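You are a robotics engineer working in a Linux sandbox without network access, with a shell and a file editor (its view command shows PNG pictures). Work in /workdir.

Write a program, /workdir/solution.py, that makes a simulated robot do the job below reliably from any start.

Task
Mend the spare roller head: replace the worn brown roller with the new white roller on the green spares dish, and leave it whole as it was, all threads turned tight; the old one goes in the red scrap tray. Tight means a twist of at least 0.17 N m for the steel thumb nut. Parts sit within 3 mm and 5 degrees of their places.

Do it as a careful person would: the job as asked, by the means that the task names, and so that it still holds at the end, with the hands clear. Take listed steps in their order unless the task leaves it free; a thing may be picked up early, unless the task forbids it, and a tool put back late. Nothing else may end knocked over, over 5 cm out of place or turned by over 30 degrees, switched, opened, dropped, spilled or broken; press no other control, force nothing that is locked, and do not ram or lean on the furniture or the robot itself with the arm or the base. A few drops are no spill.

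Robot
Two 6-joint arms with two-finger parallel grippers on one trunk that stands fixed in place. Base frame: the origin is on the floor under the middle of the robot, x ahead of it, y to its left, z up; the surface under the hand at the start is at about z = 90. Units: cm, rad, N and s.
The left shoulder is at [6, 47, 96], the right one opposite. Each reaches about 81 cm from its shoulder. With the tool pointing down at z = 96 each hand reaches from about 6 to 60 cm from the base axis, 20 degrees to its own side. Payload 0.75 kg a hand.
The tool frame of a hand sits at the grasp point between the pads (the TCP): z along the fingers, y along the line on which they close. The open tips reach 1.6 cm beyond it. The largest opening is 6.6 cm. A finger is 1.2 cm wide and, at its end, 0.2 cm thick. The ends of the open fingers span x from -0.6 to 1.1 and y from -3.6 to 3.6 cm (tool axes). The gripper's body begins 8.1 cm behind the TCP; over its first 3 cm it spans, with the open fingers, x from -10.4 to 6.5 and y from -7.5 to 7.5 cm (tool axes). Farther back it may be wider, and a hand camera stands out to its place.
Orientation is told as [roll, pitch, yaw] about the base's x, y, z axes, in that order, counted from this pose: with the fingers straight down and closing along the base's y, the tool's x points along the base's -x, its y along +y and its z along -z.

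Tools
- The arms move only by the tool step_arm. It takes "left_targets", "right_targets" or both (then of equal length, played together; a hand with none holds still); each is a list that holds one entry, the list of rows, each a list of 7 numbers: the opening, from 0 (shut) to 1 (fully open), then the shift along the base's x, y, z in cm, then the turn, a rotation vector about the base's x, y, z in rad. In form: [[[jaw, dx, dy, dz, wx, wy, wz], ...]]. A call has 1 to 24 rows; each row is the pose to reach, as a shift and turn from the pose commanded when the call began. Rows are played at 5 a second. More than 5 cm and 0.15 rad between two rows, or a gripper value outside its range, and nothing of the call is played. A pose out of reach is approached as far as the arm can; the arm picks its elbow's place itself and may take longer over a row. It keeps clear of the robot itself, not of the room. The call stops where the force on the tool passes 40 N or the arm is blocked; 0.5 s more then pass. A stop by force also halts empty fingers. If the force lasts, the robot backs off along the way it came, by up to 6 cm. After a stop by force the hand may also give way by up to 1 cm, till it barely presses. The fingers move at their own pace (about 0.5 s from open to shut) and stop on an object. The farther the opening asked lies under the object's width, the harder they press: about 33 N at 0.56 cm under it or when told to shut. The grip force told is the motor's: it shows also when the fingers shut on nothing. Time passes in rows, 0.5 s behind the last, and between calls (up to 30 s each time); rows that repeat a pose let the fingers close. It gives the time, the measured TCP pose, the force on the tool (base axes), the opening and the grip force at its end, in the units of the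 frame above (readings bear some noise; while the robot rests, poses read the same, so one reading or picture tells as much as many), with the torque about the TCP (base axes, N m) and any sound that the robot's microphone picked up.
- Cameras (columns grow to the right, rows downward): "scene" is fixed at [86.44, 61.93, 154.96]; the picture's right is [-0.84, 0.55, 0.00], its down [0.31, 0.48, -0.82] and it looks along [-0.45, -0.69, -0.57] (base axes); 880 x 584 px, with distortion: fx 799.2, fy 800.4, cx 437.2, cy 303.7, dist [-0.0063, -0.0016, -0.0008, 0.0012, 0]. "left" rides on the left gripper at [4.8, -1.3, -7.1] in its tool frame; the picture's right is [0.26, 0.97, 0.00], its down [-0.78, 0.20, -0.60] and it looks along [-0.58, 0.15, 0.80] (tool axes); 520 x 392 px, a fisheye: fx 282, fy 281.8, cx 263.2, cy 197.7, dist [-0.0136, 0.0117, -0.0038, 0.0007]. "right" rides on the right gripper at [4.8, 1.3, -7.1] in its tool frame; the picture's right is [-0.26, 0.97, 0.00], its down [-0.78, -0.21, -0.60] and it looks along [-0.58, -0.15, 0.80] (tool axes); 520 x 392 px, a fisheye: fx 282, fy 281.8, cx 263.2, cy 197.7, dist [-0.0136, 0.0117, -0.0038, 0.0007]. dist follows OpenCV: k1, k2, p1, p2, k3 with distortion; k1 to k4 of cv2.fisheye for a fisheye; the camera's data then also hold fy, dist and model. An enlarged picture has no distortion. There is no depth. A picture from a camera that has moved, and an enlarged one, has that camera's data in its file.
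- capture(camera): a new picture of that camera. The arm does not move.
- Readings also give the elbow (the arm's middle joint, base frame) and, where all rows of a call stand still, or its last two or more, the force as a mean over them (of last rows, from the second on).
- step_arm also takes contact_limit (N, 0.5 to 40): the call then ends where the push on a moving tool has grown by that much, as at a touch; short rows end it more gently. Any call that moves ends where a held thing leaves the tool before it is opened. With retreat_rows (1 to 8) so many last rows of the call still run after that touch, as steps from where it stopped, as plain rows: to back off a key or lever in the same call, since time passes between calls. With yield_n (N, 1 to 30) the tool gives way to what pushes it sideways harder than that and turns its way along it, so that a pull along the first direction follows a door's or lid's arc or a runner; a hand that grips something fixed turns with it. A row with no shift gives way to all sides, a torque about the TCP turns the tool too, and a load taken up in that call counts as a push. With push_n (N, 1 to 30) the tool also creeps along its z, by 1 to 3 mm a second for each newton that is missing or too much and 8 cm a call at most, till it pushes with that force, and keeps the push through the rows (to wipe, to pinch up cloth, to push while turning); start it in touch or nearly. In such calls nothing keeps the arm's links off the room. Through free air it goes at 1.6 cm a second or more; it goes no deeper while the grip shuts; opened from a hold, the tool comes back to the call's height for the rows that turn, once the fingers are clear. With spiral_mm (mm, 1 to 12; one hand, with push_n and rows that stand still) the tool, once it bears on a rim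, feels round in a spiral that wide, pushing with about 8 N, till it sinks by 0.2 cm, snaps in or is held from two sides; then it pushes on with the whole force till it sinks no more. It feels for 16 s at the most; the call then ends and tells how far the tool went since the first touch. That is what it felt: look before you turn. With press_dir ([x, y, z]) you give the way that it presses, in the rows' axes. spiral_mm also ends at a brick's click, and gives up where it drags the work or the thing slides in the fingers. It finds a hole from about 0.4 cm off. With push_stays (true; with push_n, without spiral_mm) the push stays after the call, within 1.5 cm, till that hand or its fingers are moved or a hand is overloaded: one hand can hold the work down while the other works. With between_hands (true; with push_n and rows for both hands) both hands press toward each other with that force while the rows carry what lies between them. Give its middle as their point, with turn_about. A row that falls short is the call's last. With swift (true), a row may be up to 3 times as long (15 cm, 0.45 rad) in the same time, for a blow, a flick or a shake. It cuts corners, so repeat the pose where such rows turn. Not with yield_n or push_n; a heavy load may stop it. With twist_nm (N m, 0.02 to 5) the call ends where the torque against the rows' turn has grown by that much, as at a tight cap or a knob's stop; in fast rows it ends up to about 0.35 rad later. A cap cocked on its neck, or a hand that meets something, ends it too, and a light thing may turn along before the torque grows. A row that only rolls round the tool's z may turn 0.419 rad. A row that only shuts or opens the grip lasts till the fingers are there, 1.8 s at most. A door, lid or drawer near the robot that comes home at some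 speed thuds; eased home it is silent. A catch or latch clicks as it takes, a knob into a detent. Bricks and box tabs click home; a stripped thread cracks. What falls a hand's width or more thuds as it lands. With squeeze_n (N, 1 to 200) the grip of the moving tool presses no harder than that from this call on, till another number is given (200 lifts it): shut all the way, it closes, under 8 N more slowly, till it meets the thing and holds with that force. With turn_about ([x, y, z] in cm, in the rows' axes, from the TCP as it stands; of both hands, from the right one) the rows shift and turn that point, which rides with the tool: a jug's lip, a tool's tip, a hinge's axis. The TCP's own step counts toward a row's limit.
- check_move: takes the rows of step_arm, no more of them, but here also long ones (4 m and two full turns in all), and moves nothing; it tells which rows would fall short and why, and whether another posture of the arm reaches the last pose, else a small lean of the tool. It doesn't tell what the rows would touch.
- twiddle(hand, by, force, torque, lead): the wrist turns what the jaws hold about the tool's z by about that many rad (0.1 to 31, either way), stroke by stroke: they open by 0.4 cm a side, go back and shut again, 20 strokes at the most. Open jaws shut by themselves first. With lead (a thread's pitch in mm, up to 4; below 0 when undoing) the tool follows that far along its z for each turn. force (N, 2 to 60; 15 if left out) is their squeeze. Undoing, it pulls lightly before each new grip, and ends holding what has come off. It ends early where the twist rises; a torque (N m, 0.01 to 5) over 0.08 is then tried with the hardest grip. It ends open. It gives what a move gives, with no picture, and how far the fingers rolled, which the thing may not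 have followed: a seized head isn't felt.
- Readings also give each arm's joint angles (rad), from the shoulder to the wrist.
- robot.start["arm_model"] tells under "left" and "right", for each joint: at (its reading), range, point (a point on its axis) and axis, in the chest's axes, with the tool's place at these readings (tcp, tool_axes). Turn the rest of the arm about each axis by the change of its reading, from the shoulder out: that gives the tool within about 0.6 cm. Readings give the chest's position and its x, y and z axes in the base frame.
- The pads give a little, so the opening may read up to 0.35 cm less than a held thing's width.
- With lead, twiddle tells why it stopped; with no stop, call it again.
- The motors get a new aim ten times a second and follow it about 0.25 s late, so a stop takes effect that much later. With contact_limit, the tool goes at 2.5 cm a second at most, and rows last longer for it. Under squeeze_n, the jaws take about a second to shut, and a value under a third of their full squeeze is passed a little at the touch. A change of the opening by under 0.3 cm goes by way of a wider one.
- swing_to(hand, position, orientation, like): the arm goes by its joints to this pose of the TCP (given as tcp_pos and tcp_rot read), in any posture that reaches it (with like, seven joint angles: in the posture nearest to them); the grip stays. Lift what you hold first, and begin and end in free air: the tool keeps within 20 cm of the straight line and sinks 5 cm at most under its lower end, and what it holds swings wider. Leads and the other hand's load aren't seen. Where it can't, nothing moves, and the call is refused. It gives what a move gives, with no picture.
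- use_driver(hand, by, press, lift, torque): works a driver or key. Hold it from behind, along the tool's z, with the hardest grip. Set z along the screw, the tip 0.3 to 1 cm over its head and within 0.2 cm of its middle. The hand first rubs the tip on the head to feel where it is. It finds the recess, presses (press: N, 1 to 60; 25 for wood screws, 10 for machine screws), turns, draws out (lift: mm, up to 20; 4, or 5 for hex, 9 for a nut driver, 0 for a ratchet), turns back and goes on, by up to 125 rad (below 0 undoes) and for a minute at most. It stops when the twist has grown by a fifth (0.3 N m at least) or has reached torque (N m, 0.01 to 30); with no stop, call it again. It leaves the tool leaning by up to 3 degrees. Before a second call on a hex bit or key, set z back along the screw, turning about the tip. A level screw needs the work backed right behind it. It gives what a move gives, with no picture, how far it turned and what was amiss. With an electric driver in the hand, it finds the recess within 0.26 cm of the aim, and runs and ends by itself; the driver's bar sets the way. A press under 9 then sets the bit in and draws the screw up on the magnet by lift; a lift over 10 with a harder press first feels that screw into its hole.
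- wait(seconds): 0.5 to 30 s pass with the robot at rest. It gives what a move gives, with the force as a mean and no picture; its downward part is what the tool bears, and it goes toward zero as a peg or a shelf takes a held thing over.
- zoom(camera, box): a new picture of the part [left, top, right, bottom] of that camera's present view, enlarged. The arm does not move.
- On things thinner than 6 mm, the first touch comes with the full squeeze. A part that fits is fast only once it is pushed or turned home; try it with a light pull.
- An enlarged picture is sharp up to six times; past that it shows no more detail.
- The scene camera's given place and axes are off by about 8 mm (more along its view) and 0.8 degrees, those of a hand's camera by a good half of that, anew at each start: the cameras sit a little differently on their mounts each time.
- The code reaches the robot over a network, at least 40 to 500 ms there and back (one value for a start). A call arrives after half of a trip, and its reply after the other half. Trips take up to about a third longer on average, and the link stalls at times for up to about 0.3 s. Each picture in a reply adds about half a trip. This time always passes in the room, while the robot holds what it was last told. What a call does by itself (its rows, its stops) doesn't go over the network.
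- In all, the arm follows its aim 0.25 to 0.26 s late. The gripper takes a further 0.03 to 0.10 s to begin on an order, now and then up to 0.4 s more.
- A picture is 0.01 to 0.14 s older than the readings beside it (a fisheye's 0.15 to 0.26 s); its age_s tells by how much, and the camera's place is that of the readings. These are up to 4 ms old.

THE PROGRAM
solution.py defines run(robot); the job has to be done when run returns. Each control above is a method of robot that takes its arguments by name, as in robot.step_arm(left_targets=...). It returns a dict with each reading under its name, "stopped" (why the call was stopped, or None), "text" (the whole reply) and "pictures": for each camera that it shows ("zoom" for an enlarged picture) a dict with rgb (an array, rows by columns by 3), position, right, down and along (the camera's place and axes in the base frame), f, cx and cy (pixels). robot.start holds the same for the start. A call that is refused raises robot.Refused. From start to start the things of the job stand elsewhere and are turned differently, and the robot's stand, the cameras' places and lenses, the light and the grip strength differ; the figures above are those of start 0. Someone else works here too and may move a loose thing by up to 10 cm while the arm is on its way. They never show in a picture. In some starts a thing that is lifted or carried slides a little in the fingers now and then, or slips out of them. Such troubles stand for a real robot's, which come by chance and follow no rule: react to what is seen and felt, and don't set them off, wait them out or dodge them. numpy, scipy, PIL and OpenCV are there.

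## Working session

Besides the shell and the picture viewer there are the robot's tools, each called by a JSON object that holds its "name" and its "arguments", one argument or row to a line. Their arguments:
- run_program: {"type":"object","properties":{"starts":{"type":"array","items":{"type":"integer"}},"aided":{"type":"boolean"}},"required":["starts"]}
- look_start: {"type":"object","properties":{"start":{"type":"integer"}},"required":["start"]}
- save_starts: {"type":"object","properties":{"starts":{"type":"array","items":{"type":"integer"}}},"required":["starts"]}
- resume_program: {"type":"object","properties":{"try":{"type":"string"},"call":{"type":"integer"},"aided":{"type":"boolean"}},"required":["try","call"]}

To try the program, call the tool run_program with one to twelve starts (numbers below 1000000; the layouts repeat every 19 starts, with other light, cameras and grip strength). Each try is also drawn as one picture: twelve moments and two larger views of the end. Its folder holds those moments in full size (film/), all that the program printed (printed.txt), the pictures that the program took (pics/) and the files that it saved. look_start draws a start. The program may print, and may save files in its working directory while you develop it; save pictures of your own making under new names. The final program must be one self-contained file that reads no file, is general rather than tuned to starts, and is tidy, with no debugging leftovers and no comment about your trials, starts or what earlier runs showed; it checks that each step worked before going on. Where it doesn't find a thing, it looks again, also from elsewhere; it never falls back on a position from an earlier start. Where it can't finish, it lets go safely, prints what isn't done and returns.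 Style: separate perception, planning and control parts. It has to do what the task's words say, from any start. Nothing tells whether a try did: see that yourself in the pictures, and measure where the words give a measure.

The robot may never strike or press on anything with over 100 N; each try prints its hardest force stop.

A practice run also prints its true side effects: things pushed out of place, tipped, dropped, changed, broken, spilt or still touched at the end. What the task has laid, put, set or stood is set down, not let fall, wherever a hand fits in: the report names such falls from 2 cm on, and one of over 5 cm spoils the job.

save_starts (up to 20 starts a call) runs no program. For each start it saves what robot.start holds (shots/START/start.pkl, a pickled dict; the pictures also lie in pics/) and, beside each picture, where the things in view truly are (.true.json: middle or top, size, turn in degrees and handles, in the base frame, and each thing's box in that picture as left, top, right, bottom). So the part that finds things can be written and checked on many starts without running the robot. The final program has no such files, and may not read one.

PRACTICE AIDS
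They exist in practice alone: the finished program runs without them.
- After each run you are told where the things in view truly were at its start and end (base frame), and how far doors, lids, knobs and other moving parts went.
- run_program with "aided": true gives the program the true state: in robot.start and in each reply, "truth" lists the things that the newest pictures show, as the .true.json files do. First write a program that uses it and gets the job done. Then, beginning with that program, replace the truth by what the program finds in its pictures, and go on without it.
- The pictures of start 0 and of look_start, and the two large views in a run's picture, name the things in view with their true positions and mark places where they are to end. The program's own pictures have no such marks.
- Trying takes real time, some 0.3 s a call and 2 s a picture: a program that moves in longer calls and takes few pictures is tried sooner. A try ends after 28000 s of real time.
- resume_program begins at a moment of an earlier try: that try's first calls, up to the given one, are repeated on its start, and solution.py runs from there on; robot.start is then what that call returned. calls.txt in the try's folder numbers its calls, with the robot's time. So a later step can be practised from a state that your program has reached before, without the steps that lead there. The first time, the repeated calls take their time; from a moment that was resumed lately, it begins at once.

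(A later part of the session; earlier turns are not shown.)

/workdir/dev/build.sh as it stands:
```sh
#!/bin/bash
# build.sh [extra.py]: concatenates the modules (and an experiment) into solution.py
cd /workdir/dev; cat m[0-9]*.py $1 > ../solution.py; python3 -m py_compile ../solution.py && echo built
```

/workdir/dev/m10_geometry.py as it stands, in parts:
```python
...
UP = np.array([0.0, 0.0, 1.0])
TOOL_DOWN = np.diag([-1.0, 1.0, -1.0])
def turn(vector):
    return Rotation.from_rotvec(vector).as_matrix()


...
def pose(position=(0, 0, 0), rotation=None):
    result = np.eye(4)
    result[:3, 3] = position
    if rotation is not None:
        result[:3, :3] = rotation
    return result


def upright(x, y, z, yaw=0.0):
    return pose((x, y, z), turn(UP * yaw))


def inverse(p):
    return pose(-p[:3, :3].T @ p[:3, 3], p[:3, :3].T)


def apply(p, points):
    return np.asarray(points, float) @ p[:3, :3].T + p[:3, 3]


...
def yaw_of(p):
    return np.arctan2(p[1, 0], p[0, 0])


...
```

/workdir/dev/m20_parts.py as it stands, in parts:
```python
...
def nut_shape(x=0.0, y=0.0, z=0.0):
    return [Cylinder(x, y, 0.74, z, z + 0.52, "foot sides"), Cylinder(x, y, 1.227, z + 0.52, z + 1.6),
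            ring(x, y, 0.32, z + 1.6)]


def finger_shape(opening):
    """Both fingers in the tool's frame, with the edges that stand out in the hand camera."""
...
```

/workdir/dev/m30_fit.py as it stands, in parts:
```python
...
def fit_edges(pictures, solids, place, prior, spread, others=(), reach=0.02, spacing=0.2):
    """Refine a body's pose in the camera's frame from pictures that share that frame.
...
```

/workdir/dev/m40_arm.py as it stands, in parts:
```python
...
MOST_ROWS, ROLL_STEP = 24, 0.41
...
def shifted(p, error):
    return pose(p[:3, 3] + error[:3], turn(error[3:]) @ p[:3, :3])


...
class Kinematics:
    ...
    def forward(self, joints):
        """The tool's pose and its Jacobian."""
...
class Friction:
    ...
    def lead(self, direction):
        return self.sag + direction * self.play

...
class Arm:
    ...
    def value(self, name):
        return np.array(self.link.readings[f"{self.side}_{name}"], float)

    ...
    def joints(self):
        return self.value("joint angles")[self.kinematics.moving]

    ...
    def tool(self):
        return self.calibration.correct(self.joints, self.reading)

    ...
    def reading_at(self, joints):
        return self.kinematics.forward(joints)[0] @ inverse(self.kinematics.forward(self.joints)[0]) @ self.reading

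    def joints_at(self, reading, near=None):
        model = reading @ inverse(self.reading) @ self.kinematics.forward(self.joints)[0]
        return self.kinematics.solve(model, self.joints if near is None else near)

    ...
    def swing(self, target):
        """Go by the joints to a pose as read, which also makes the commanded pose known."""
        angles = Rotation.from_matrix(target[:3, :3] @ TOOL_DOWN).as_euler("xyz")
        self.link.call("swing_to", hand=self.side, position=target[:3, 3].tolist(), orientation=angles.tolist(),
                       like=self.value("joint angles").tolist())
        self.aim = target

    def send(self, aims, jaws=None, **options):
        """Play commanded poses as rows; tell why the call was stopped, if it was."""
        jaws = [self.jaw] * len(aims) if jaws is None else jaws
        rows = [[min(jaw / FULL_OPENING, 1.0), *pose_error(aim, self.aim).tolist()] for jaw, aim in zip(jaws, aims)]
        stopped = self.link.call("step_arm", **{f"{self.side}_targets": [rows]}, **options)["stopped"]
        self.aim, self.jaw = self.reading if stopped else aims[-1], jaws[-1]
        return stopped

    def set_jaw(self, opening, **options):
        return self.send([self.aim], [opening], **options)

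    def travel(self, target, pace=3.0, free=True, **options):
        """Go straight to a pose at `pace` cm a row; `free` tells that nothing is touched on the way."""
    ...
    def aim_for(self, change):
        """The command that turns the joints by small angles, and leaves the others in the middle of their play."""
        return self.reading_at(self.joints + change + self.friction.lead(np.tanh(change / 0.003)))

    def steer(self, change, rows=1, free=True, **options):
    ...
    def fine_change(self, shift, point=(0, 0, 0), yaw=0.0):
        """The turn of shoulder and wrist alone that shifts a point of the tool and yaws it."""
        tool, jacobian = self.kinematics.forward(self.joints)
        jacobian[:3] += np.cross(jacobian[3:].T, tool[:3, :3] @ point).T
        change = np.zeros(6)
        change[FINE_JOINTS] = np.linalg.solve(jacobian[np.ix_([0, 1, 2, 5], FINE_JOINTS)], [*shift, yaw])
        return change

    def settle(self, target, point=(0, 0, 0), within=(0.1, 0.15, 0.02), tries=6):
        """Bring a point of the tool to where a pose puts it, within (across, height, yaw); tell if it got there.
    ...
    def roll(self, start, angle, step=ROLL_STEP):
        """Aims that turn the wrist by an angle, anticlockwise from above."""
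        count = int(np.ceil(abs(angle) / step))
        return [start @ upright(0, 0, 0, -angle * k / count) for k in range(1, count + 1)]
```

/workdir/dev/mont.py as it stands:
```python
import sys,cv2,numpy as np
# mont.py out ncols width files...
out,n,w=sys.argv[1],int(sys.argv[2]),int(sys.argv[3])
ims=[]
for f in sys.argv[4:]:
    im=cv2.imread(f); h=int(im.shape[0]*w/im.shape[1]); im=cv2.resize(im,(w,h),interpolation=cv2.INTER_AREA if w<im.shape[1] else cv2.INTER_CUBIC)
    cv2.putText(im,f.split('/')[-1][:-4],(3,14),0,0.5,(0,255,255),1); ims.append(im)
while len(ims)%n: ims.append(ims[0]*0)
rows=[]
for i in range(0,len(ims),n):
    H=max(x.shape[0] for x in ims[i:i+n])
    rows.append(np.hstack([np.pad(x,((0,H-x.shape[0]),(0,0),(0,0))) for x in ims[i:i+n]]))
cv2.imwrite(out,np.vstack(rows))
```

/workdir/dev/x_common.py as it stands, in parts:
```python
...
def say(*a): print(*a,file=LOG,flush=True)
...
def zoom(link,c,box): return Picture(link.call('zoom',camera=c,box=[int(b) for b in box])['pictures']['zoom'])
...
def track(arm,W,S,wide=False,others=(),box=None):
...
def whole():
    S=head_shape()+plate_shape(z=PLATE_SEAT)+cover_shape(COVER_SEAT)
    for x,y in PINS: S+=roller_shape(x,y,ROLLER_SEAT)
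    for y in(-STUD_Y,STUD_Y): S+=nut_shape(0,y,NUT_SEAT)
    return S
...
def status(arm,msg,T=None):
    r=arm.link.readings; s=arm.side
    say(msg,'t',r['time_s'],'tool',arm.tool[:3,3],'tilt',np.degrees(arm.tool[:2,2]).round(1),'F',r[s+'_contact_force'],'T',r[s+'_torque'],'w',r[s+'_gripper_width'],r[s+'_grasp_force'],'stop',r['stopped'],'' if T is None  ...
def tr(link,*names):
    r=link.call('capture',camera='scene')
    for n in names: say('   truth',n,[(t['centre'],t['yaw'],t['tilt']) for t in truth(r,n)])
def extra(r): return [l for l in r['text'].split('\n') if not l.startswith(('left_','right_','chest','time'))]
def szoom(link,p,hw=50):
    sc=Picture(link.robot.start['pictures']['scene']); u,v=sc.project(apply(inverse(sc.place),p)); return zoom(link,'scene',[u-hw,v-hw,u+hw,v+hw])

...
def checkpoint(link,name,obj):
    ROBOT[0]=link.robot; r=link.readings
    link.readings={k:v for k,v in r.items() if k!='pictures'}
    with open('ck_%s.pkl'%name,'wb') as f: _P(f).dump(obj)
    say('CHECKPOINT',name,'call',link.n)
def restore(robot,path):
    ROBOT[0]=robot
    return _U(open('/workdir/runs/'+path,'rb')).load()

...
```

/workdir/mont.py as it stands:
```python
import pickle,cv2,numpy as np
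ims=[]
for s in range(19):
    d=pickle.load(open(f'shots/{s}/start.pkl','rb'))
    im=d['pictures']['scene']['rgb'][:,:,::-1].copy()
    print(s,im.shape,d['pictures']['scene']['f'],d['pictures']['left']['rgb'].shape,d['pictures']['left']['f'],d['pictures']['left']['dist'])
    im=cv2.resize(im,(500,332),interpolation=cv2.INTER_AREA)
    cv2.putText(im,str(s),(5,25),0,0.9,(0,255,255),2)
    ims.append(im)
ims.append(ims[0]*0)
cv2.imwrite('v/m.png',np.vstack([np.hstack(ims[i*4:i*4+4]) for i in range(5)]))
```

```bash
cd /workdir; cut -c1-200 runs/012_start6/log.txt
```

```text
mount 0.9926311335029753 [-0.861  0.243  1.422  0.004 -0.002  0.   ]
  #4 5.5 real 1.4 moved [ 304.  335. -618.   -2.  287. -197.] lead [  2.  -9. -21.   1.   4.  -5.] sag [0. 0. 0. 0. 0. 0.] play [ 4. 12.  9.  2.  2.  2.] 
track sup 0.55 innov [0.099 0.068 0.029] [ 0.909  0.231 -0.896] after [-0.    -0.001 -0.002] sd [0.027 0.035 0.025 0.003 0.003 0.003]
lean -0.7099820377495512 0.0
  #6 7.8 real 1.2 moved [-115.  -12.   94.    9. -119. -299.] lead [ -0. -30. -10.   3.   4.  -8.] sag [ -2. -20. -12.   0.   2.  -2.] play [ 4. 11.  9.  2.  2.  2.] 
track sup 0.54 innov [ 0.073  0.037 -0.052] [ 0.229 -0.057 -0.213] after [ 0.015  0.006 -0.014] sd [0.009 0.008 0.013 0.001 0.001 0.001]
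  #9 9.7 real 1.1 moved [  1.  -2.  65.   5. -68.  -5.] lead [  7. -34.   5.   1.  -9.  -1.] sag [  1. -20. -17.   1.   4.  -3.] play [ 2. 11.  8.  2.  2.  2.] 
arrive t 9.7 tool [43.193 15.286 99.499] tilt [-0.2  0.1] F [5.6, -3.0, 1.7] T [0.07, 0.0, 0.02] w 4.0 0.0 stop None [-0.193 -0.086 -0.099 -0.002 -0.004 -0.002]
  #10 10.7 real 0.6 moved [  0.   0.   3.   9.   5. -11.] lead [  2. -13. -12.   1.   1.   4.] sag [  2. -20.  -7.   1.  -1.  -3.] play [ 2. 11.  8.  2.  2.  2.] 
  #11 11.8 real 1.4 moved [ 0.  0.  0.  3. -5.  4.] lead [  1. -21.  -6.  -1.  -4.   2.] sag [  2. -20.  -7.   1.  -1.  -3.] play [ 2. 11.  8.  2.  2.  2.] 
True
settled t 11.8 tool [42.942 15.169 99.388] tilt [-0.9 -0.2] F [-0.7, 0.4, -0.9] T [0.05, 0.06, -0.05] w 4.0 0.1 stop None [ 0.058  0.031  0.012  0.003 -0.016  0.004]
back t 14.5 tool [43.064 15.212 99.319] tilt [-0.5 -0.1] F [0.2, 0.7, -0.3] T [-0.05, -0.03, 0.0] w 3.49 0.0 stop None [-0.064 -0.012  0.081  0.014  0.001  2.806]
fwd t 18.4 tool [43.018 15.17  99.408] tilt [-0.4 -0.2] F [0.0, -0.2, -2.5] T [0.01, -0.12, -0.05] w 2.35 33.2 stop None [-0.018  0.03  -0.008 -0.009 -0.007 -2.77 ]
back t 22.4 tool [43.073 15.122 99.367] tilt [-0.2 -0.3] F [4.3, -4.0, 1.0] T [0.01, 0.05, 0.06] w 3.53 0.0 stop None [-0.073  0.078  0.033  0.005  0.006  2.802]
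fwd t 27.1 tool [43.058 15.099 99.477] tilt [ 0.1 -0.4] F [2.0, -0.7, -4.2] T [0.08, 0.0, -0.07] w 2.38 9.9 stop None [-0.058  0.101 -0.077  0.003 -0.01  -2.777]
back t 31.4 tool [42.984 15.203 99.469] tilt [ 0.  -0.1] F [0.0, 0.2, 0.1] T [-0.02, -0.03, 0.02] w 3.49 0.0 stop None [ 0.016 -0.003 -0.069  0.     0.002  2.811]
fwd t 35.9 tool [42.979 15.28  99.559] tilt [ 0.1 -0.2] F [3.4, -4.2, 0.1] T [0.06, -0.06, -0.03] w 2.43 10.0 stop None [ 0.021 -0.08  -0.159  0.003 -0.003 -2.765]
back t 40.2 tool [42.984 15.123 99.357] tilt [-0.1 -0.4] F [0.5, -0.8, 1.5] T [0.08, -0.03, 0.04] w 3.55 0.1 stop None [0.016 0.077 0.043 0.003 0.01  2.813]
fwd t 44.8 tool [43.039 15.169 99.447] tilt [ 0.1 -0.5] F [3.4, -3.1, -3.8] T [0.03, -0.05, -0.03] w 2.37 9.6 stop None [-0.039  0.031 -0.047  0.004 -0.012 -2.769]
back t 49.0 tool [43.065 15.132 99.456] tilt [ 0.3 -0.6] F [3.8, -2.6, 1.0] T [0.01, -0.01, 0.04] w 3.44 0.0 stop None [-0.065  0.068 -0.056 -0.004  0.015  2.811]
fwd t 53.6 tool [43.058 15.128 99.555] tilt [ 0.5 -0.8] F [3.9, -3.6, -0.4] T [-0.04, -0.11, -0.07] w 2.4 9.4 stop None [-0.058  0.072 -0.155  0.016 -0.016 -2.766]
back t 57.6 tool [42.945 15.303 99.349] tilt [ 0.1 -0.1] F [-0.5, 1.6, 0.3] T [0.01, 0.0, 0.01] w 3.51 0.1 stop None [ 0.055 -0.103  0.051 -0.003  0.004  2.804]
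fwd t 62.1 tool [43.039 15.118 99.456] tilt [ 0.8 -0.7] F [2.8, -2.9, -3.4] T [-0.09, -0.1, -0.1] w 2.37 9.9 stop None [-0.039  0.082 -0.056  0.022 -0.013 -2.767]
back t 66.3 tool [42.976 15.251 99.348] tilt [ 0.7 -0.3] F [-0.1, -0.4, 0.7] T [0.0, 0.03, 0.04] w 3.47 0.1 stop None [ 0.024 -0.051  0.052 -0.015  0.01   2.811]
fwd t 70.9 tool [42.891 15.25  99.885] tilt [ 1.2 -0.8] F [1.6, 0.5, -1.8] T [-0.02, -0.06, 0.0] w 2.44 9.9 stop None [ 0.109 -0.05  -0.485  0.032 -0.014 -2.767]
   truth steel thumb nut [([42.9, 15.2, 99.2], -26.0, 2), ([43.0, 4.8, 98.2], -90.0, 0)]
CHECKPOINT off call 26
```

```bash
cd /workdir; P=runs/012_start6/pics; python3 dev/mont.py v/a.png 2 520 $(ls $P/*zoom.png | tail -2)
```

```text
(no output)
```

View /workdir/v/a.png

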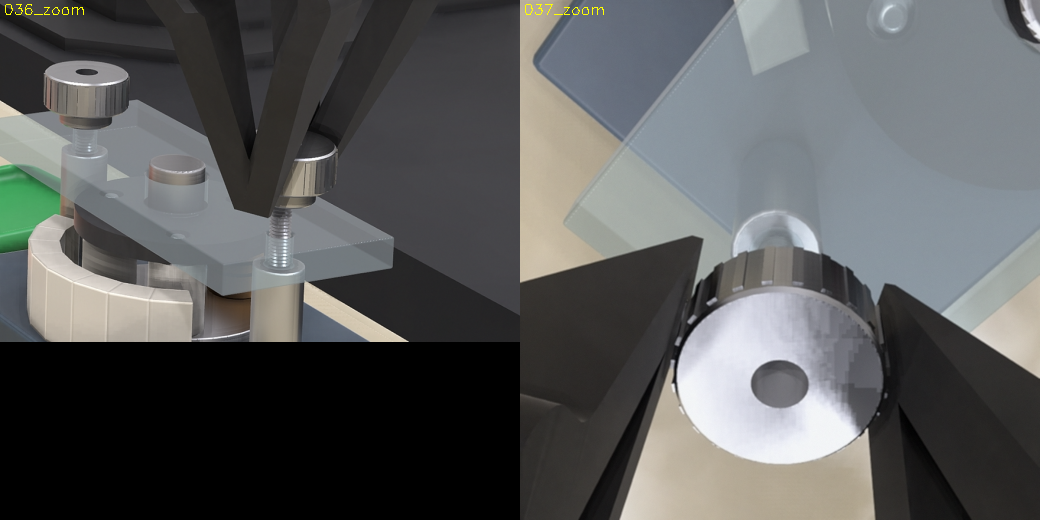

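```bash
cd /workdir/dev; cat >> x_common.py <<'E'
def back_stroke(L,T,to):
    e=T[:3,3]-L.tool[:3,3]
    rest=L.aim_for(np.zeros(6)); end=L.aim_for(L.fine_change(e*(np.abs(e)>.07)))
    aims=[rest,rest,end]+L.roll(end,to-L.joints[5])
    L.send(aims,[L.jaw]+[3.5]*(len(aims)-1))
def stroke(L,to,lift,squeeze,step=ROLL_STEP,**o):
    end=L.aim_for(L.fine_change(UP*lift))
    aims=[L.aim,end]+L.roll(end,to-L.joints[5],step)
    return L.send(aims,[0]*len(aims),squeeze_n=squeeze,**o)
def held(L,S,guess,box=(183,70,343,230),spread=(.3,.3,.3,.05,.05,.001)):
    pic=zoom(L.link,L.side,box); pr=L.mount@guess; O=[(finger_shape(L.opening),L.mount,.05)]
    f=fit_edges([pic],S,pr,pr,spread,O,reach=.04,spacing=.08)
    g=inverse(L.mount)@f.place; say('held',f.support,g[:3,3],np.degrees(g[:2,2]),'sd',np.sqrt(np.diag(f.covariance)))
    return g
def part(L,g,W):
    p=inverse(W)@L.tool@g; return np.r_[p[:3,3],np.degrees(p[:2,2])].round(2)
E
cat > x7.py <<'E'
def run(robot):
    link,L,R,W,T=restore(robot,'012_start6/ck_off.pkl'); link.readings=robot.start
    S=whole()[:-3]; y=5.2
    g=held(L,nut_shape(),pose((0,0,1.5),TOOL_DOWN)); say(part(L,g,W))
    def tgt(dx,dy,z):
        yaw=yaw_of(L.tool@g); return W@upright(dx,y+dy,z,yaw)@inverse(g)
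    L.travel(tgt(0,0,9.3),pace=.5); track(L,W,S,others=[(nut_shape(),L.mount@g,.1)]); say(part(L,g,W))
    for dx,dy in ((.3,0),(.2,0),(.1,0),(0,0)):
        ok=L.settle(tgt(dx,dy,8.75),g[:3,3],(.06,.15,.1)); say('hover',dx,ok,part(L,g,W))
        L.steer(L.fine_change(UP*-1.2,g[:3,3]),rows=4,free=False); say('   press',part(L,g,W),L.value('contact_force'))
        if dx: L.steer(L.fine_change(UP*.4,g[:3,3]))
    tr(link,'steel thumb nut')
    for k in range(4):
        stroke(L,L.joints[5]-1.4,-.6,12); say('   stroke',part(L,g,W),L.value('contact_force'),L.value('torque')); tr(link,'steel thumb nut')
    L.steer(L.fine_change(UP*.7,g[:3,3]),free=False); say('   pull',part(L,g,W),L.value('contact_force'))
    checkpoint(link,'on',(link,L,R,W,T))
E
./build.sh "x_common.py x7.py"
```

```text
built
```

{"name": "resume_program", "arguments": {
  "try": "012_start6",
  "call": 26,
  "aided": true
}}

```text
start 6: the program ran to its end; ended at 105 s after 34 calls; force stops 0; side effects: ph cover is still touched; ph nut1 is still touched; picture: runs/013_start6/film.png
truly, at the start (base frame, cm): white roller middle [53.4, 11.9, 91.1], turned 167.0 degrees; white roller middle [44.1, 8.2, 94.7], turned -90.0 degrees; white roller middle [44.1, 11.8, 94.7], turned -90.0 degrees; black rotor plate middle [43.0, 10.0, 96.8], turned -90.0 degrees; clear head cover middle [43.0, 10.0, 97.0], turned -90.0 degrees; steel thumb nut middle [43.0, 15.2, 98.2], turned -90.0 degrees; steel thumb nut middle [43.0, 4.8, 98.2], turned -90.0 degrees; worn brown roller middle [40.9, 10.0, 94.7], turned -90.0 degrees; red scrap tray top [49.3, -10.1, 90.4], turned -101.0 degrees; green spares dish middle [39.6, -6.2, 90.4], turned -84.0 degrees; spare roller head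 middle [43.0, 10.0, 94.2], turned -90.0 degrees; red scrap tray middle [49.3, -10.1, 91.2], turned -101.0 degrees; pump plug middle [55.7, -37.7, 107.0], turned -90.0 degrees
truly, at the end (base frame, cm): white roller middle [53.4, 11.9, 91.1], turned 167.0 degrees; white roller middle [44.1, 8.2, 94.7], turned -90.0 degrees; white roller middle [44.1, 11.9, 94.7], turned -90.0 degrees; black rotor plate middle [43.0, 10.0, 96.8], turned -90.0 degrees; clear head cover middle [43.0, 10.1, 97.0], turned -90.0 degrees; steel thumb nut middle [43.1, 15.3, 98.8], turned 28.0 degrees; steel thumb nut middle [43.0, 4.9, 98.2], turned -90.0 degrees; worn brown roller middle [40.9, 10.1, 94.7], turned -90.0 degrees; red scrap tray top [49.3, -10.1, 90.4], turned -101.0 degrees; spare roller head middle [43.0, 10.1, 94.2], turned -90.0 degrees; green spares dish middle [39.6, -6.2, 90.4], turned -84.0 degrees; red scrap tray middle [49.3, -10.1, 91.2], turned -101.0 degrees; pump plug middle [55.7, -37.7, 107.0], turned -90.0 degrees; laptop memory module middle [68.6, 4.3, 90.5], turned 72.0 degrees; memory module middle [70.1, 6.0, 90.2], turned -99.0 degrees; memory module middle [73.3, 8.7, 90.1], turned -99.0 degrees
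```

```bash
cd /workdir; ls runs | tail -2; cut -c1-200 runs/013*/log.txt
```

```text
012_start6
013_start6
held 0.6606611351139018 [ 0.087 -0.003  1.568] [0.814 0.14 ] sd [0.015 0.01  0.018 0.007 0.007 0.001]
[-0.05  5.17  8.34 -0.9   0.02]
track sup 0.50 innov [-0.082  0.059  0.029] [-0.318 -0.372  0.098] after [-0.014  0.009  0.01 ] sd [0.02  0.016 0.023 0.003 0.003 0.002]
[-0.31  5.14  9.26 -0.21  0.18]
hover 0.3 False [ 0.4   5.23  8.77 -0.24 -0.36]
   press [ 0.32  5.19  7.97  0.73 -0.95] [-3.9  3.   2.9]
hover 0.2 True [ 0.14  5.21  8.75  0.35 -0.24]
   press [ 0.04  5.16  7.56  1.68 -1.29] [-3.6  2.4  0.5]
hover 0.1 True [ 0.13  5.16  8.71 -0.21 -0.02]
   press [ 0.01  5.15  7.56  1.24 -1.08] [-4.5  3.5 -1.8]
hover 0 True [-0.05  5.18  8.64  0.31 -0.4 ]
   press [-0.    5.17  7.52  1.52 -1.4 ] [-4.   2.6 -1. ]
   truth steel thumb nut [([43.0, 15.2, 98.8], -19.0, 0), ([43.0, 4.8, 98.2], -90.0, 0)]
   stroke [-0.06  5.23  7.53  0.91 -1.29] [-2.7  0.8  4.3] [ 0.09 -0.07  0.12]
   truth steel thumb nut [([43.0, 15.2, 98.8], -99.0, 0), ([43.0, 4.8, 98.2], -90.0, 0)]
   stroke [-0.02  5.28  7.51  1.21 -0.66] [-2.8  1.8  4. ] [ 0.17 -0.12  0.11]
   truth steel thumb nut [([43.0, 15.2, 98.8], -177.0, 0), ([43.0, 4.8, 98.2], -90.0, 0)]
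   stroke [ 0.13  5.39  7.51  1.88 -1.08] [-5.9  3.7  3. ] [-0.13 -0.68  0.29]
   truth steel thumb nut [([43.0, 15.2, 98.8], 100.0, 0), ([43.0, 4.8, 98.2], -90.0, 0)]
   stroke [ 0.38  5.17  7.51  1.72 -1.47] [-1.1 -0.7  2.6] [-0.11 -0.49  0.61]
   truth steel thumb nut [([43.1, 15.3, 98.8], 28.0, 0), ([43.0, 4.9, 98.2], -90.0, 0)]
   pull [ 0.36  5.15  7.52  1.74 -1.43] [ 2.8 -3.3 -9.2]
CHECKPOINT on call 60
```

```bash
cd /workdir/dev; cat > x7.py <<'E'
def run(robot):
    link,L,R,W,T=restore(robot,'012_start6/ck_off.pkl'); link.readings=robot.start
    S=whole()[:-3]; y=5.2
    g=held(L,nut_shape(),pose((0,0,1.5),TOOL_DOWN)); say(part(L,g,W))
    def tgt(dx,dy,z):
        yaw=yaw_of(L.tool@g); return W@upright(dx,y+dy,z,yaw)@inverse(g)
    def chk(m):
        nonlocal g
        say(m,part(L,g,W),L.value('contact_force'),L.value('torque'),L.opening,L.value('grasp_force')); g=held(L,nut_shape(),g); say('    now',part(L,g,W)); tr(link,'steel thumb nut')
    L.travel(tgt(0,0,9.3),pace=.5); track(L,W,S,others=[(nut_shape(),L.mount@g,.1)]); chk('up')
    for dx,dy in ((.3,0),(.15,0)):
        ok=L.settle(tgt(dx,dy,8.75),g[:3,3],(.06,.15,.1)); chk('hover')
        L.steer(L.fine_change(UP*-.7,g[:3,3]),rows=4,free=False); chk('press'); szoom(link,apply(W,[0,y,9]),30)
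        L.steer(L.fine_change(UP*-.5,g[:3,3]),rows=4,free=False); chk('press more')
        L.steer(L.fine_change(UP*.6,g[:3,3])); chk('lift')
E
./build.sh "x_common.py x7.py"
```

```text
built
```

{"name": "resume_program", "arguments": {
  "try": "012_start6",
  "call": 26,
  "aided": true
}}

```text
start 6: the program ran to its end; ended at 93 s after 39 calls; force stops 0; side effects: ph nut1 is still touched; picture: runs/014_start6/film.png
truly, at the start (base frame, cm): white roller middle [53.4, 11.9, 91.1], turned 167.0 degrees; white roller middle [44.1, 8.2, 94.7], turned -90.0 degrees; white roller middle [44.1, 11.8, 94.7], turned -90.0 degrees; black rotor plate middle [43.0, 10.0, 96.8], turned -90.0 degrees; clear head cover middle [43.0, 10.0, 97.0], turned -90.0 degrees; steel thumb nut middle [43.0, 15.2, 98.2], turned -90.0 degrees; steel thumb nut middle [43.0, 4.8, 98.2], turned -90.0 degrees; worn brown roller middle [40.9, 10.0, 94.7], turned -90.0 degrees; red scrap tray top [49.3, -10.1, 90.4], turned -101.0 degrees; green spares dish middle [39.6, -6.2, 90.4], turned -84.0 degrees; spare roller head middle [43.0, 10.0, 94.2], turned -90.0 degrees; red scrap tray middle [49.3, -10.1, 91.2], turned -101.0 degrees; pump plug middle [55.7, -37.7, 107.0], turned -90.0 degrees
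truly, at the end (base frame, cm): white roller middle [53.4, 11.9, 91.1], turned 167.0 degrees; white roller middle [44.0, 8.2, 94.7], turned -90.0 degrees; white roller middle [44.0, 11.8, 94.7], turned -90.0 degrees; black rotor plate middle [43.0, 10.0, 96.8], turned -90.0 degrees; clear head cover middle [43.0, 10.0, 97.0], turned -90.0 degrees; steel thumb nut middle [43.2, 15.2, 99.9], turned -26.0 degrees; steel thumb nut middle [43.0, 4.8, 98.2], turned -90.0 degrees; worn brown roller middle [40.9, 10.0, 94.7], turned -90.0 degrees; red scrap tray top [49.3, -10.1, 90.4], turned -101.0 degrees; spare roller head middle [43.0, 10.0, 94.2], turned -90.0 degrees; green spares dish middle [39.6, -6.2, 90.4], turned -84.0 degrees; pump plug middle [55.7, -37.7, 107.0], turned -90.0 degrees; red scrap tray middle [49.3, -10.1, 91.2], turned -101.0 degrees; laptop memory module middle [68.6, 4.3, 90.5], turned 72.0 degrees; memory module middle [70.1, 6.0, 90.2], turned -99.0 degrees; memory module middle [73.3, 8.7, 90.1], turned -99.0 degrees
```

```bash
cd /workdir; cut -c1-120 runs/014*/log.txt
```

```text
held 0.6291663531224623 [ 0.097 -0.002  1.557] [0.49  0.088] sd [0.015 0.01  0.018 0.008 0.008 0.001]
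[-0.05  5.16  8.35 -1.01  0.33]
track sup 0.50 innov [-0.079  0.049  0.018] [-0.183 -0.04   0.062] after [-0.008  0.006  0.007] sd [0.02  0.016 0.023 0.
up [-0.26  5.22  9.24 -0.   -0.09] [-6.2  4.2 -2.7] [ 0.   -0.02  0.02] 2.43 10.2
held 0.605176989475146 [ 0.095 -0.005  1.562] [0.48  0.216] sd [0.016 0.011 0.019 0.008 0.008 0.001]
    now [-0.25  5.22  9.24 -0.12 -0.14]
   truth steel thumb nut [([42.8, 15.2, 100.1], -26.0, 2), ([43.0, 4.8, 98.2], -90.0, 0)]
hover [ 0.3   5.19  8.69 -0.08 -0.32] [-1.9  3.5 -1.7] [-0.03 -0.03  0.03] 2.43 10.3
held 0.6680815180303299 [ 0.094 -0.006  1.565] [0.383 0.226] sd [0.015 0.01  0.018 0.007 0.008 0.001]
    now [ 0.3   5.2   8.68 -0.13 -0.24]
   truth steel thumb nut [([43.3, 15.2, 99.6], -26.0, 2), ([43.0, 4.8, 98.2], -90.0, 0)]
press [ 0.37  5.12  8.35  0.19 -0.58] [-0.5  1.6  2.4] [ 0.11  0.04 -0.05] 2.43 10.4
held 0.6615117215236875 [ 0.104 -0.009  1.553] [0.315 0.281] sd [0.015 0.01  0.018 0.007 0.008 0.001]
    now [ 0.38  5.12  8.37  0.11 -0.55]
   truth steel thumb nut [([43.4, 15.1, 99.2], -26.0, 3), ([43.0, 4.8, 98.2], -90.0, 0)]
press more [ 0.41  5.07  8.35  0.21 -0.62] [-1.7  0.9  4.3] [-0.07  0.08 -0.08] 2.4 10.1
held 0.6262779006066279 [ 0.101 -0.009  1.526] [ 1.671 -0.114] sd [0.014 0.012 0.019 0.008 0.007 0.001]
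    now [ 0.41  5.07  8.37  1.19 -1.64]
   truth steel thumb nut [([43.4, 15.1, 99.2], -26.0, 4), ([43.0, 4.8, 98.2], -90.0, 0)]
lift [ 0.5   4.98  8.96  0.4  -0.9 ] [ 5.7 -5.1  0.7] [ 0.07  0.03 -0.02] 2.4 10.0
held 0.6374779341619697 [0.085 0.003 1.537] [ 2.16  -0.663] sd [0.014 0.011 0.019 0.008 0.007 0.001]
    now [ 0.49  4.99  8.95  1.11 -1.08]
   truth steel thumb nut [([43.5, 15.0, 99.8], -26.0, 4), ([43.0, 4.8, 98.2], -90.0, 0)]
hover [ 0.14  5.21  8.68  0.14 -0.1 ] [ 1.3 -1.7 -0.7] [-0.07  0.01 -0.05] 2.4 9.6
held 0.6206952019264492 [ 0.093 -0.003  1.523] [ 2.12  -0.434] sd [0.015 0.012 0.019 0.008 0.007 0.001]
    now [ 0.15  5.21  8.69 -0.08 -0.17]
   truth steel thumb nut [([43.1, 15.3, 99.6], -26.0, 2), ([43.0, 4.8, 98.2], -90.0, 0)]
press [ 0.18  5.22  8.35  0.15 -0.37] [-3.2  1.8  2.3] [-0.11  0.   -0.03] 2.4 9.2
held 0.6242319203808865 [ 0.093 -0.005  1.519] [ 2.174 -0.311] sd [0.014 0.012 0.019 0.008 0.007 0.001]
    now [ 0.19  5.22  8.36  0.07 -0.48]
   truth steel thumb nut [([43.2, 15.2, 99.2], -26.0, 3), ([43.0, 4.8, 98.2], -90.0, 0)]
press more [ 0.21  5.18  8.33  0.04 -0.43] [-2.5  1.4  3.4] [ 0.06  0.01 -0.01] 2.4 10.1
held 0.6556740658087241 [0.036 0.027 1.557] [ 3.854 -2.301] sd [0.014 0.011 0.019 0.008 0.007 0.001]
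    now [ 0.15  5.22  8.29  2.58 -1.01]
   truth steel thumb nut [([43.2, 15.2, 99.2], -26.0, 5), ([43.0, 4.8, 98.2], -90.0, 0)]
lift [ 0.13  5.2   9.01  1.91 -0.47] [ 5.7 -4.1 -1.1] [-0.02 -0.01 -0.04] 2.4 10.1
held 0.6688883172146541 [0.053 0.033 1.527] [ 3.907 -3.15 ] sd [0.014 0.011 0.019 0.008 0.007 0.001]
    now [ 0.13  5.19  9.04  2.69 -0.13]
   truth steel thumb nut [([43.2, 15.2, 99.9], -26.0, 4), ([43.0, 4.8, 98.2], -90.0, 0)]
```

```bash
cd /workdir/dev; cat >> x_common.py <<'E'
def wiggle(L,point,depth,radius,turns=3):
    base=L.fine_change(UP*-depth,point); lead=L.friction.lead(np.array([0,1,0,0,0,0.]))
    aims=[L.reading_at(L.joints+lead+base*k) for k in (.5,1)]
    n=20
    for k in range(1,n+1):
        a=2*np.pi*turns*np.sqrt(k/n); r=radius*np.sqrt(k/n)
        aims.append(L.reading_at(L.joints+lead+base+L.fine_change([r*np.cos(a),r*np.sin(a),0],point)))
    aims.append(aims[1])
    return L.send(aims)
E
cat > x7.py <<'E'
def run(robot):
    link,L,R,W,T=restore(robot,'012_start6/ck_off.pkl'); link.readings=robot.start
    S=whole()[:-3]; y=5.2
    L.set_jaw(0,squeeze_n=200)
    g=held(L,nut_shape(),pose((0,0,1.5),TOOL_DOWN)); say(part(L,g,W))
    def tgt(dx,dy,z):
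        yaw=yaw_of(L.tool@g); return W@upright(dx,y+dy,z,yaw)@inverse(g)
    def chk(m):
        nonlocal g
        say(m,link.readings['time_s'],part(L,g,W),L.value('contact_force'),L.value('torque'),L.opening,L.value('grasp_force')); g=held(L,nut_shape(),g); say('    now',part(L,g,W)); tr(link,'steel thumb nut')
    L.travel(tgt(0,0,9.3),pace=.5); track(L,W,S,others=[(nut_shape(),L.mount@g,.1)])
    for mode,dx,dy in ((0,.15,.1),(0,-.1,.15),(1,.15,.1),(0,0,-.15)):
        ok=L.settle(tgt(dx,dy,8.75),g[:3,3],(.08,.15,.1)); say('hover',part(L,g,W))
        if mode==0: wiggle(L,g[:3,3],.9,.35)
        else:
            L.steer(L.fine_change(UP*-.4,g[:3,3]),free=False)
            L.send([L.aim]*2,push_n=5,spiral_mm=4); say(extra(link.readings))
            L.swing(L.reading) if 0 else None
        chk('in')
        if dy>0: L.steer(L.fine_change(UP*.7,g[:3,3]),free=False); say('lift',part(L,g,W))
    checkpoint(link,'on',(link,L,R,W,T,g))
    for k in range(8):
        stroke(L,L.joints[5]-.7,-.5,200); say('   stroke',part(L,g,W),L.value('contact_force'),L.value('torque'),(L.joints_at(L.aim)-L.joints)*1000)
        if k%2: tr(link,'steel thumb nut')
E
./build.sh "x_common.py x7.py"
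```

```text
built
```

{"name": "resume_program", "arguments": {
  "try": "012_start6",
  "call": 26,
  "aided": true
}}

```text
start 6: the program ran to its end; ended at 138 s after 51 calls; force stops 0; side effects: ph cover is still touched; ph nut1 is still touched; picture: runs/015_start6/film.png
truly, at the start (base frame, cm): white roller middle [53.4, 11.9, 91.1], turned 167.0 degrees; white roller middle [44.1, 8.2, 94.7], turned -90.0 degrees; white roller middle [44.1, 11.8, 94.7], turned -90.0 degrees; black rotor plate middle [43.0, 10.0, 96.8], turned -90.0 degrees; clear head cover middle [43.0, 10.0, 97.0], turned -90.0 degrees; steel thumb nut middle [43.0, 15.2, 98.2], turned -90.0 degrees; steel thumb nut middle [43.0, 4.8, 98.2], turned -90.0 degrees; worn brown roller middle [40.9, 10.0, 94.7], turned -90.0 degrees; red scrap tray top [49.3, -10.1, 90.4], turned -101.0 degrees; green spares dish middle [39.6, -6.2, 90.4], turned -84.0 degrees; spare roller head middle [43.0, 10.0, 94.2], turned -90.0 degrees; red scrap tray middle [49.3, -10.1, 91.2], turned -101.0 degrees; pump plug middle [55.7, -37.7, 107.0], turned -90.0 degrees
truly, at the end (base frame, cm): white roller middle [53.4, 11.9, 91.1], turned 167.0 degrees; white roller middle [42.6, 8.9, 94.7], turned -103.0 degrees; white roller middle [43.4, 12.4, 94.7], turned -103.0 degrees; black rotor plate middle [42.0, 10.9, 96.8], turned -103.0 degrees; clear head cover middle [42.0, 10.9, 97.0], turned -103.0 degrees; steel thumb nut middle [43.2, 16.0, 98.8], turned 79.0 degrees; steel thumb nut middle [40.9, 5.8, 98.3], turned -103.0 degrees; worn brown roller middle [40.0, 11.4, 94.7], turned -103.0 degrees; red scrap tray top [49.3, -10.1, 90.4], turned -101.0 degrees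; spare roller head middle [42.0, 10.9, 94.2], turned -103.0 degrees; green spares dish middle [39.6, -6.2, 90.4], turned -84.0 degrees; pump plug middle [55.7, -37.7, 107.0], turned -90.0 degrees; red scrap tray middle [49.3, -10.1, 91.2], turned -101.0 degrees; laptop memory module middle [68.6, 4.3, 90.5], turned 72.0 degrees; memory module middle [70.1, 6.0, 90.2], turned -99.0 degrees; memory module middle [73.3, 8.7, 90.1], turned -99.0 degrees
```

```bash
cd /workdir; grep -v '^held' runs/015*/log.txt | cut -c1-200
```

```text
[-0.    5.13  8.39 -1.25  0.41]
track sup 0.49 innov [-0.093  0.068 -0.003] [-0.196 -0.124  0.003] after [-0.01   0.009 -0.004] sd [0.019 0.016 0.022 0.003 0.003 0.002]
hover [ 0.22  5.27  8.61 -0.38 -0.32]
in 82.6 [ 0.28  5.26  8.36 -0.1  -0.49] [-2.4  2.   5.1] [-0.02 -0.02  0.04] 2.36 31.4
    now [ 0.29  5.26  8.37 -0.39 -0.3 ]
   truth steel thumb nut [([43.3, 15.2, 99.2], -26.0, 2), ([43.0, 4.8, 98.2], -90.0, 0)]
lift [ 0.2   5.3   9.   -0.84  0.04]
hover [-0.16  5.33  8.83  0.43 -0.25]
in 94.8 [-0.03  5.23  8.    1.06 -0.82] [ 1.6 -1.6  4.6] [-0.01 -0.09 -0.03] 2.35 30.9
    now [-0.05  5.15  8.02  1.46 -0.29]
   truth steel thumb nut [([43.0, 15.2, 98.8], -25.0, 0), ([43.0, 4.8, 98.2], -90.0, 0)]
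lift [-0.06  5.17  8.43  1.02  0.06]
hover [0.1  5.24 8.75 0.28 0.24]
["left joints allow a turn about the tool's z of: [5.76, -0.175]", 'the left tool went since the first touch: [-0.18, -0.08, -0.44]', 'stopped in row 2 (left hand): it sank and bears again, or is held
in 116.0 [0.   5.17 7.99 0.94 0.12] [ 2.8 -2.3  4.9] [ 0.12  0.08 -0.04] 2.35 30.0
    now [ 0.03  5.16  8.03 -0.88  1.61]
   truth steel thumb nut [([43.0, 15.2, 98.8], -25.0, 0), ([43.0, 4.8, 98.2], -90.0, 0)]
lift [ 0.02  5.14  9.32 -2.16  2.76]
hover [ 0.05  5.05  8.81  0.29 -0.05]
in 126.6 [ 0.05  5.1   8.05  1.08 -0.87] [ 1.4 -1.1  8.2] [ 0.04  0.2  -0.04] 2.31 30.0
    now [ 0.01  5.21  7.99  0.41 -1.27]
   truth steel thumb nut [([43.0, 15.2, 98.8], -23.0, 0), ([43.0, 4.8, 98.2], -90.0, 0)]
CHECKPOINT on call 65
   stroke [-0.06  5.2   7.92  2.56  0.19] [-4.4  4.   1.3] [-0.01 -0.3   0.03] [  4.765  15.782  -2.504 -11.149   2.094 -10.758]
   stroke [-0.12  5.23  7.88  6.51  0.27] [-5.7  4.8  1.5] [-0.08 -0.23  0.09] [ 10.22   -3.649  29.313 -23.052 -31.188  -7.563]
   truth steel thumb nut [([43.0, 15.2, 98.8], -99.0, 0), ([43.0, 4.8, 98.2], -90.0, 0)]
   stroke [-0.17  5.29  7.79 11.06 -1.41] [-4.3  3.9  3.9] [ 0.1  -0.07  0.1 ] [ 11.812 -23.846  59.711 -26.246 -62.099  -4.724]
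   stroke [-0.18  5.33  7.66 14.78 -4.92] [-6.   3.8  1.9] [ 0.11 -0.15  0.1 ] [  5.666 -47.189  97.323 -13.915 -93.558 -23.315]
   truth steel thumb nut [([43.0, 15.2, 98.8], -175.0, 0), ([43.0, 4.8, 98.2], -90.0, 0)]
   stroke [-0.23  5.49  7.78 16.46 -9.46] [-8.2  5.9  2.9] [ 0.21 -0.54  0.16] [  -3.035  -53.522  118.643    9.01  -110.579  -29.26 ]
   stroke [ -0.19   5.59   7.89  15.83 -13.4 ] [ 4.5 -5.2 12.4] [ 0.46 -0.05  0.15] [ -9.846 -50.973 119.051  29.328 -96.172 -24.857]
   truth steel thumb nut [([43.0, 15.2, 98.8], 111.0, 0), ([43.0, 4.8, 98.2], -90.0, 0)]
   stroke [  0.26   6.32   7.99  14.04 -16.75] [-0.8  1.6  8.7] [ 1.29 -1.21  0.4 ] [ -3.785 -46.212 112.556  59.029 -85.894 -40.275]
   stroke [  0.24   6.34   7.99  14.08 -17.1 ] [-9.4  7.9  2.4] [-0.13 -1.    0.18] [  -1.939   10.012   11.692    5.926   -4.65  -695.421]
   truth steel thumb nut [([43.2, 16.0, 98.8], 79.0, 0), ([40.9, 5.8, 98.3], -103.0, 0)]
```

```bash
cd /workdir/dev; grep 'since the first' ../runs/015*/log.txt | cut -c150-600; cat >> x_common.py <<'E'
def torques(L):
    J=L.kinematics.forward(L.joints)[1]; J[:3]/=100
    return J.T@np.r_[L.value('contact_force'),L.value('torque')]
def leads(L): return ((L.joints_at(L.aim)-L.joints)*1000).round()
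E
cat > x7.py <<'E'
def run(robot):
    link,L,R,W,T=restore(robot,'012_start6/ck_off.pkl'); link.readings=robot.start
    S=whole()[:-3]; y=5.2
    L.set_jaw(0,squeeze_n=200)
    g=held(L,nut_shape(),pose((0,0,1.5),TOOL_DOWN)); say(part(L,g,W))
    def tgt(dx,dy,z):
        yaw=yaw_of(L.tool@g); return W@upright(dx,y+dy,z,yaw)@inverse(g)
    L.travel(tgt(0,0,9.3),pace=.5); track(L,W,S,others=[(nut_shape(),L.mount@g,.1)])
    for k in range(8):
        ok=L.settle(tgt(0,0,8.7),g[:3,3],(.08,.15,.1),4); say('hover',part(L,g,W))
        wiggle(L,g[:3,3],.7,.35); say('in',part(L,g,W),leads(L),torques(L))
        if part(L,g,W)[2]<8.2: break
        L.steer(L.fine_change(UP*.3,g[:3,3]),free=False)
    checkpoint(link,'on',(link,L,R,W,T,g))
    for k in range(8):
        L.send(L.roll(L.aim,-.7)); say('   stroke',part(L,g,W),leads(L),torques(L))
        if k%2: tr(link,'steel thumb nut')
    for k in range(7):
        back_stroke(L,T,2.8); status(L,'back',T)
        stroke(L,-2.8,-.3,10); status(L,'fwd',T); say(leads(L),torques(L)); tr(link,'steel thumb nut')
        if abs(torques(L)[5])>.15: break
    checkpoint(link,'down',(link,L,R,W,T,g))
    L.set_jaw(0,squeeze_n=200); a=L.aim
    for d in ([.5,0,0],[-.5,0,0],[0,.5,0],[0,-.5,0],[0,0,1],[0,0,-1]):
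        L.send([shifted(a,np.r_[turn(UP*-.71)@d,0,0,0])]*3); say(d,L.tool[:3,3],leads(L),torques(L),L.value('mean force'))
E
./build.sh "x_common.py x7.py"
```

```text
 2 (left hand): it sank and bears again, or is held from two sides; the commanded pose is now the measured one']
built
```

{"name": "resume_program", "arguments": {
  "try": "012_start6",
  "call": 26,
  "aided": true
}}

```text
start 6: the program ran to its end; ended at 151 s after 44 calls; force stops 0; side effects: ph nut1 is still touched; picture: runs/016_start6/film.png
truly, at the start (base frame, cm): white roller middle [53.4, 11.9, 91.1], turned 167.0 degrees; white roller middle [44.1, 8.2, 94.7], turned -90.0 degrees; white roller middle [44.1, 11.8, 94.7], turned -90.0 degrees; black rotor plate middle [43.0, 10.0, 96.8], turned -90.0 degrees; clear head cover middle [43.0, 10.0, 97.0], turned -90.0 degrees; steel thumb nut middle [43.0, 15.2, 98.2], turned -90.0 degrees; steel thumb nut middle [43.0, 4.8, 98.2], turned -90.0 degrees; worn brown roller middle [40.9, 10.0, 94.7], turned -90.0 degrees; red scrap tray top [49.3, -10.1, 90.4], turned -101.0 degrees; green spares dish middle [39.6, -6.2, 90.4], turned -84.0 degrees; spare roller head middle [43.0, 10.0, 94.2], turned -90.0 degrees; red scrap tray middle [49.3, -10.1, 91.2], turned -101.0 degrees; pump plug middle [55.7, -37.7, 107.0], turned -90.0 degrees
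truly, at the end (base frame, cm): white roller middle [53.4, 11.9, 91.1], turned 167.0 degrees; white roller middle [44.0, 8.4, 94.7], turned -89.0 degrees; white roller middle [43.9, 12.0, 94.7], turned -89.0 degrees; black rotor plate middle [42.9, 10.2, 96.8], turned -89.0 degrees; clear head cover middle [42.9, 10.2, 97.0], turned -89.0 degrees; steel thumb nut middle [42.7, 15.4, 98.2], turned -42.0 degrees; steel thumb nut middle [43.0, 5.0, 98.2], turned -89.0 degrees; worn brown roller middle [40.8, 10.1, 94.7], turned -89.0 degrees; red scrap tray top [49.3, -10.1, 90.4], turned -101.0 degrees; spare roller head middle [42.9, 10.2, 94.2], turned -89.0 degrees; green spares dish middle [39.6, -6.2, 90.4], turned -84.0 degrees; red scrap tray middle [49.3, -10.1, 91.2], turned -101.0 degrees; pump plug middle [55.7, -37.7, 107.0], turned -90.0 degrees; laptop memory module middle [68.6, 4.3, 90.5], turned 72.0 degrees; memory module middle [70.1, 6.0, 90.2], turned -99.0 degrees; memory module middle [73.3, 8.7, 90.1], turned -99.0 degrees
```

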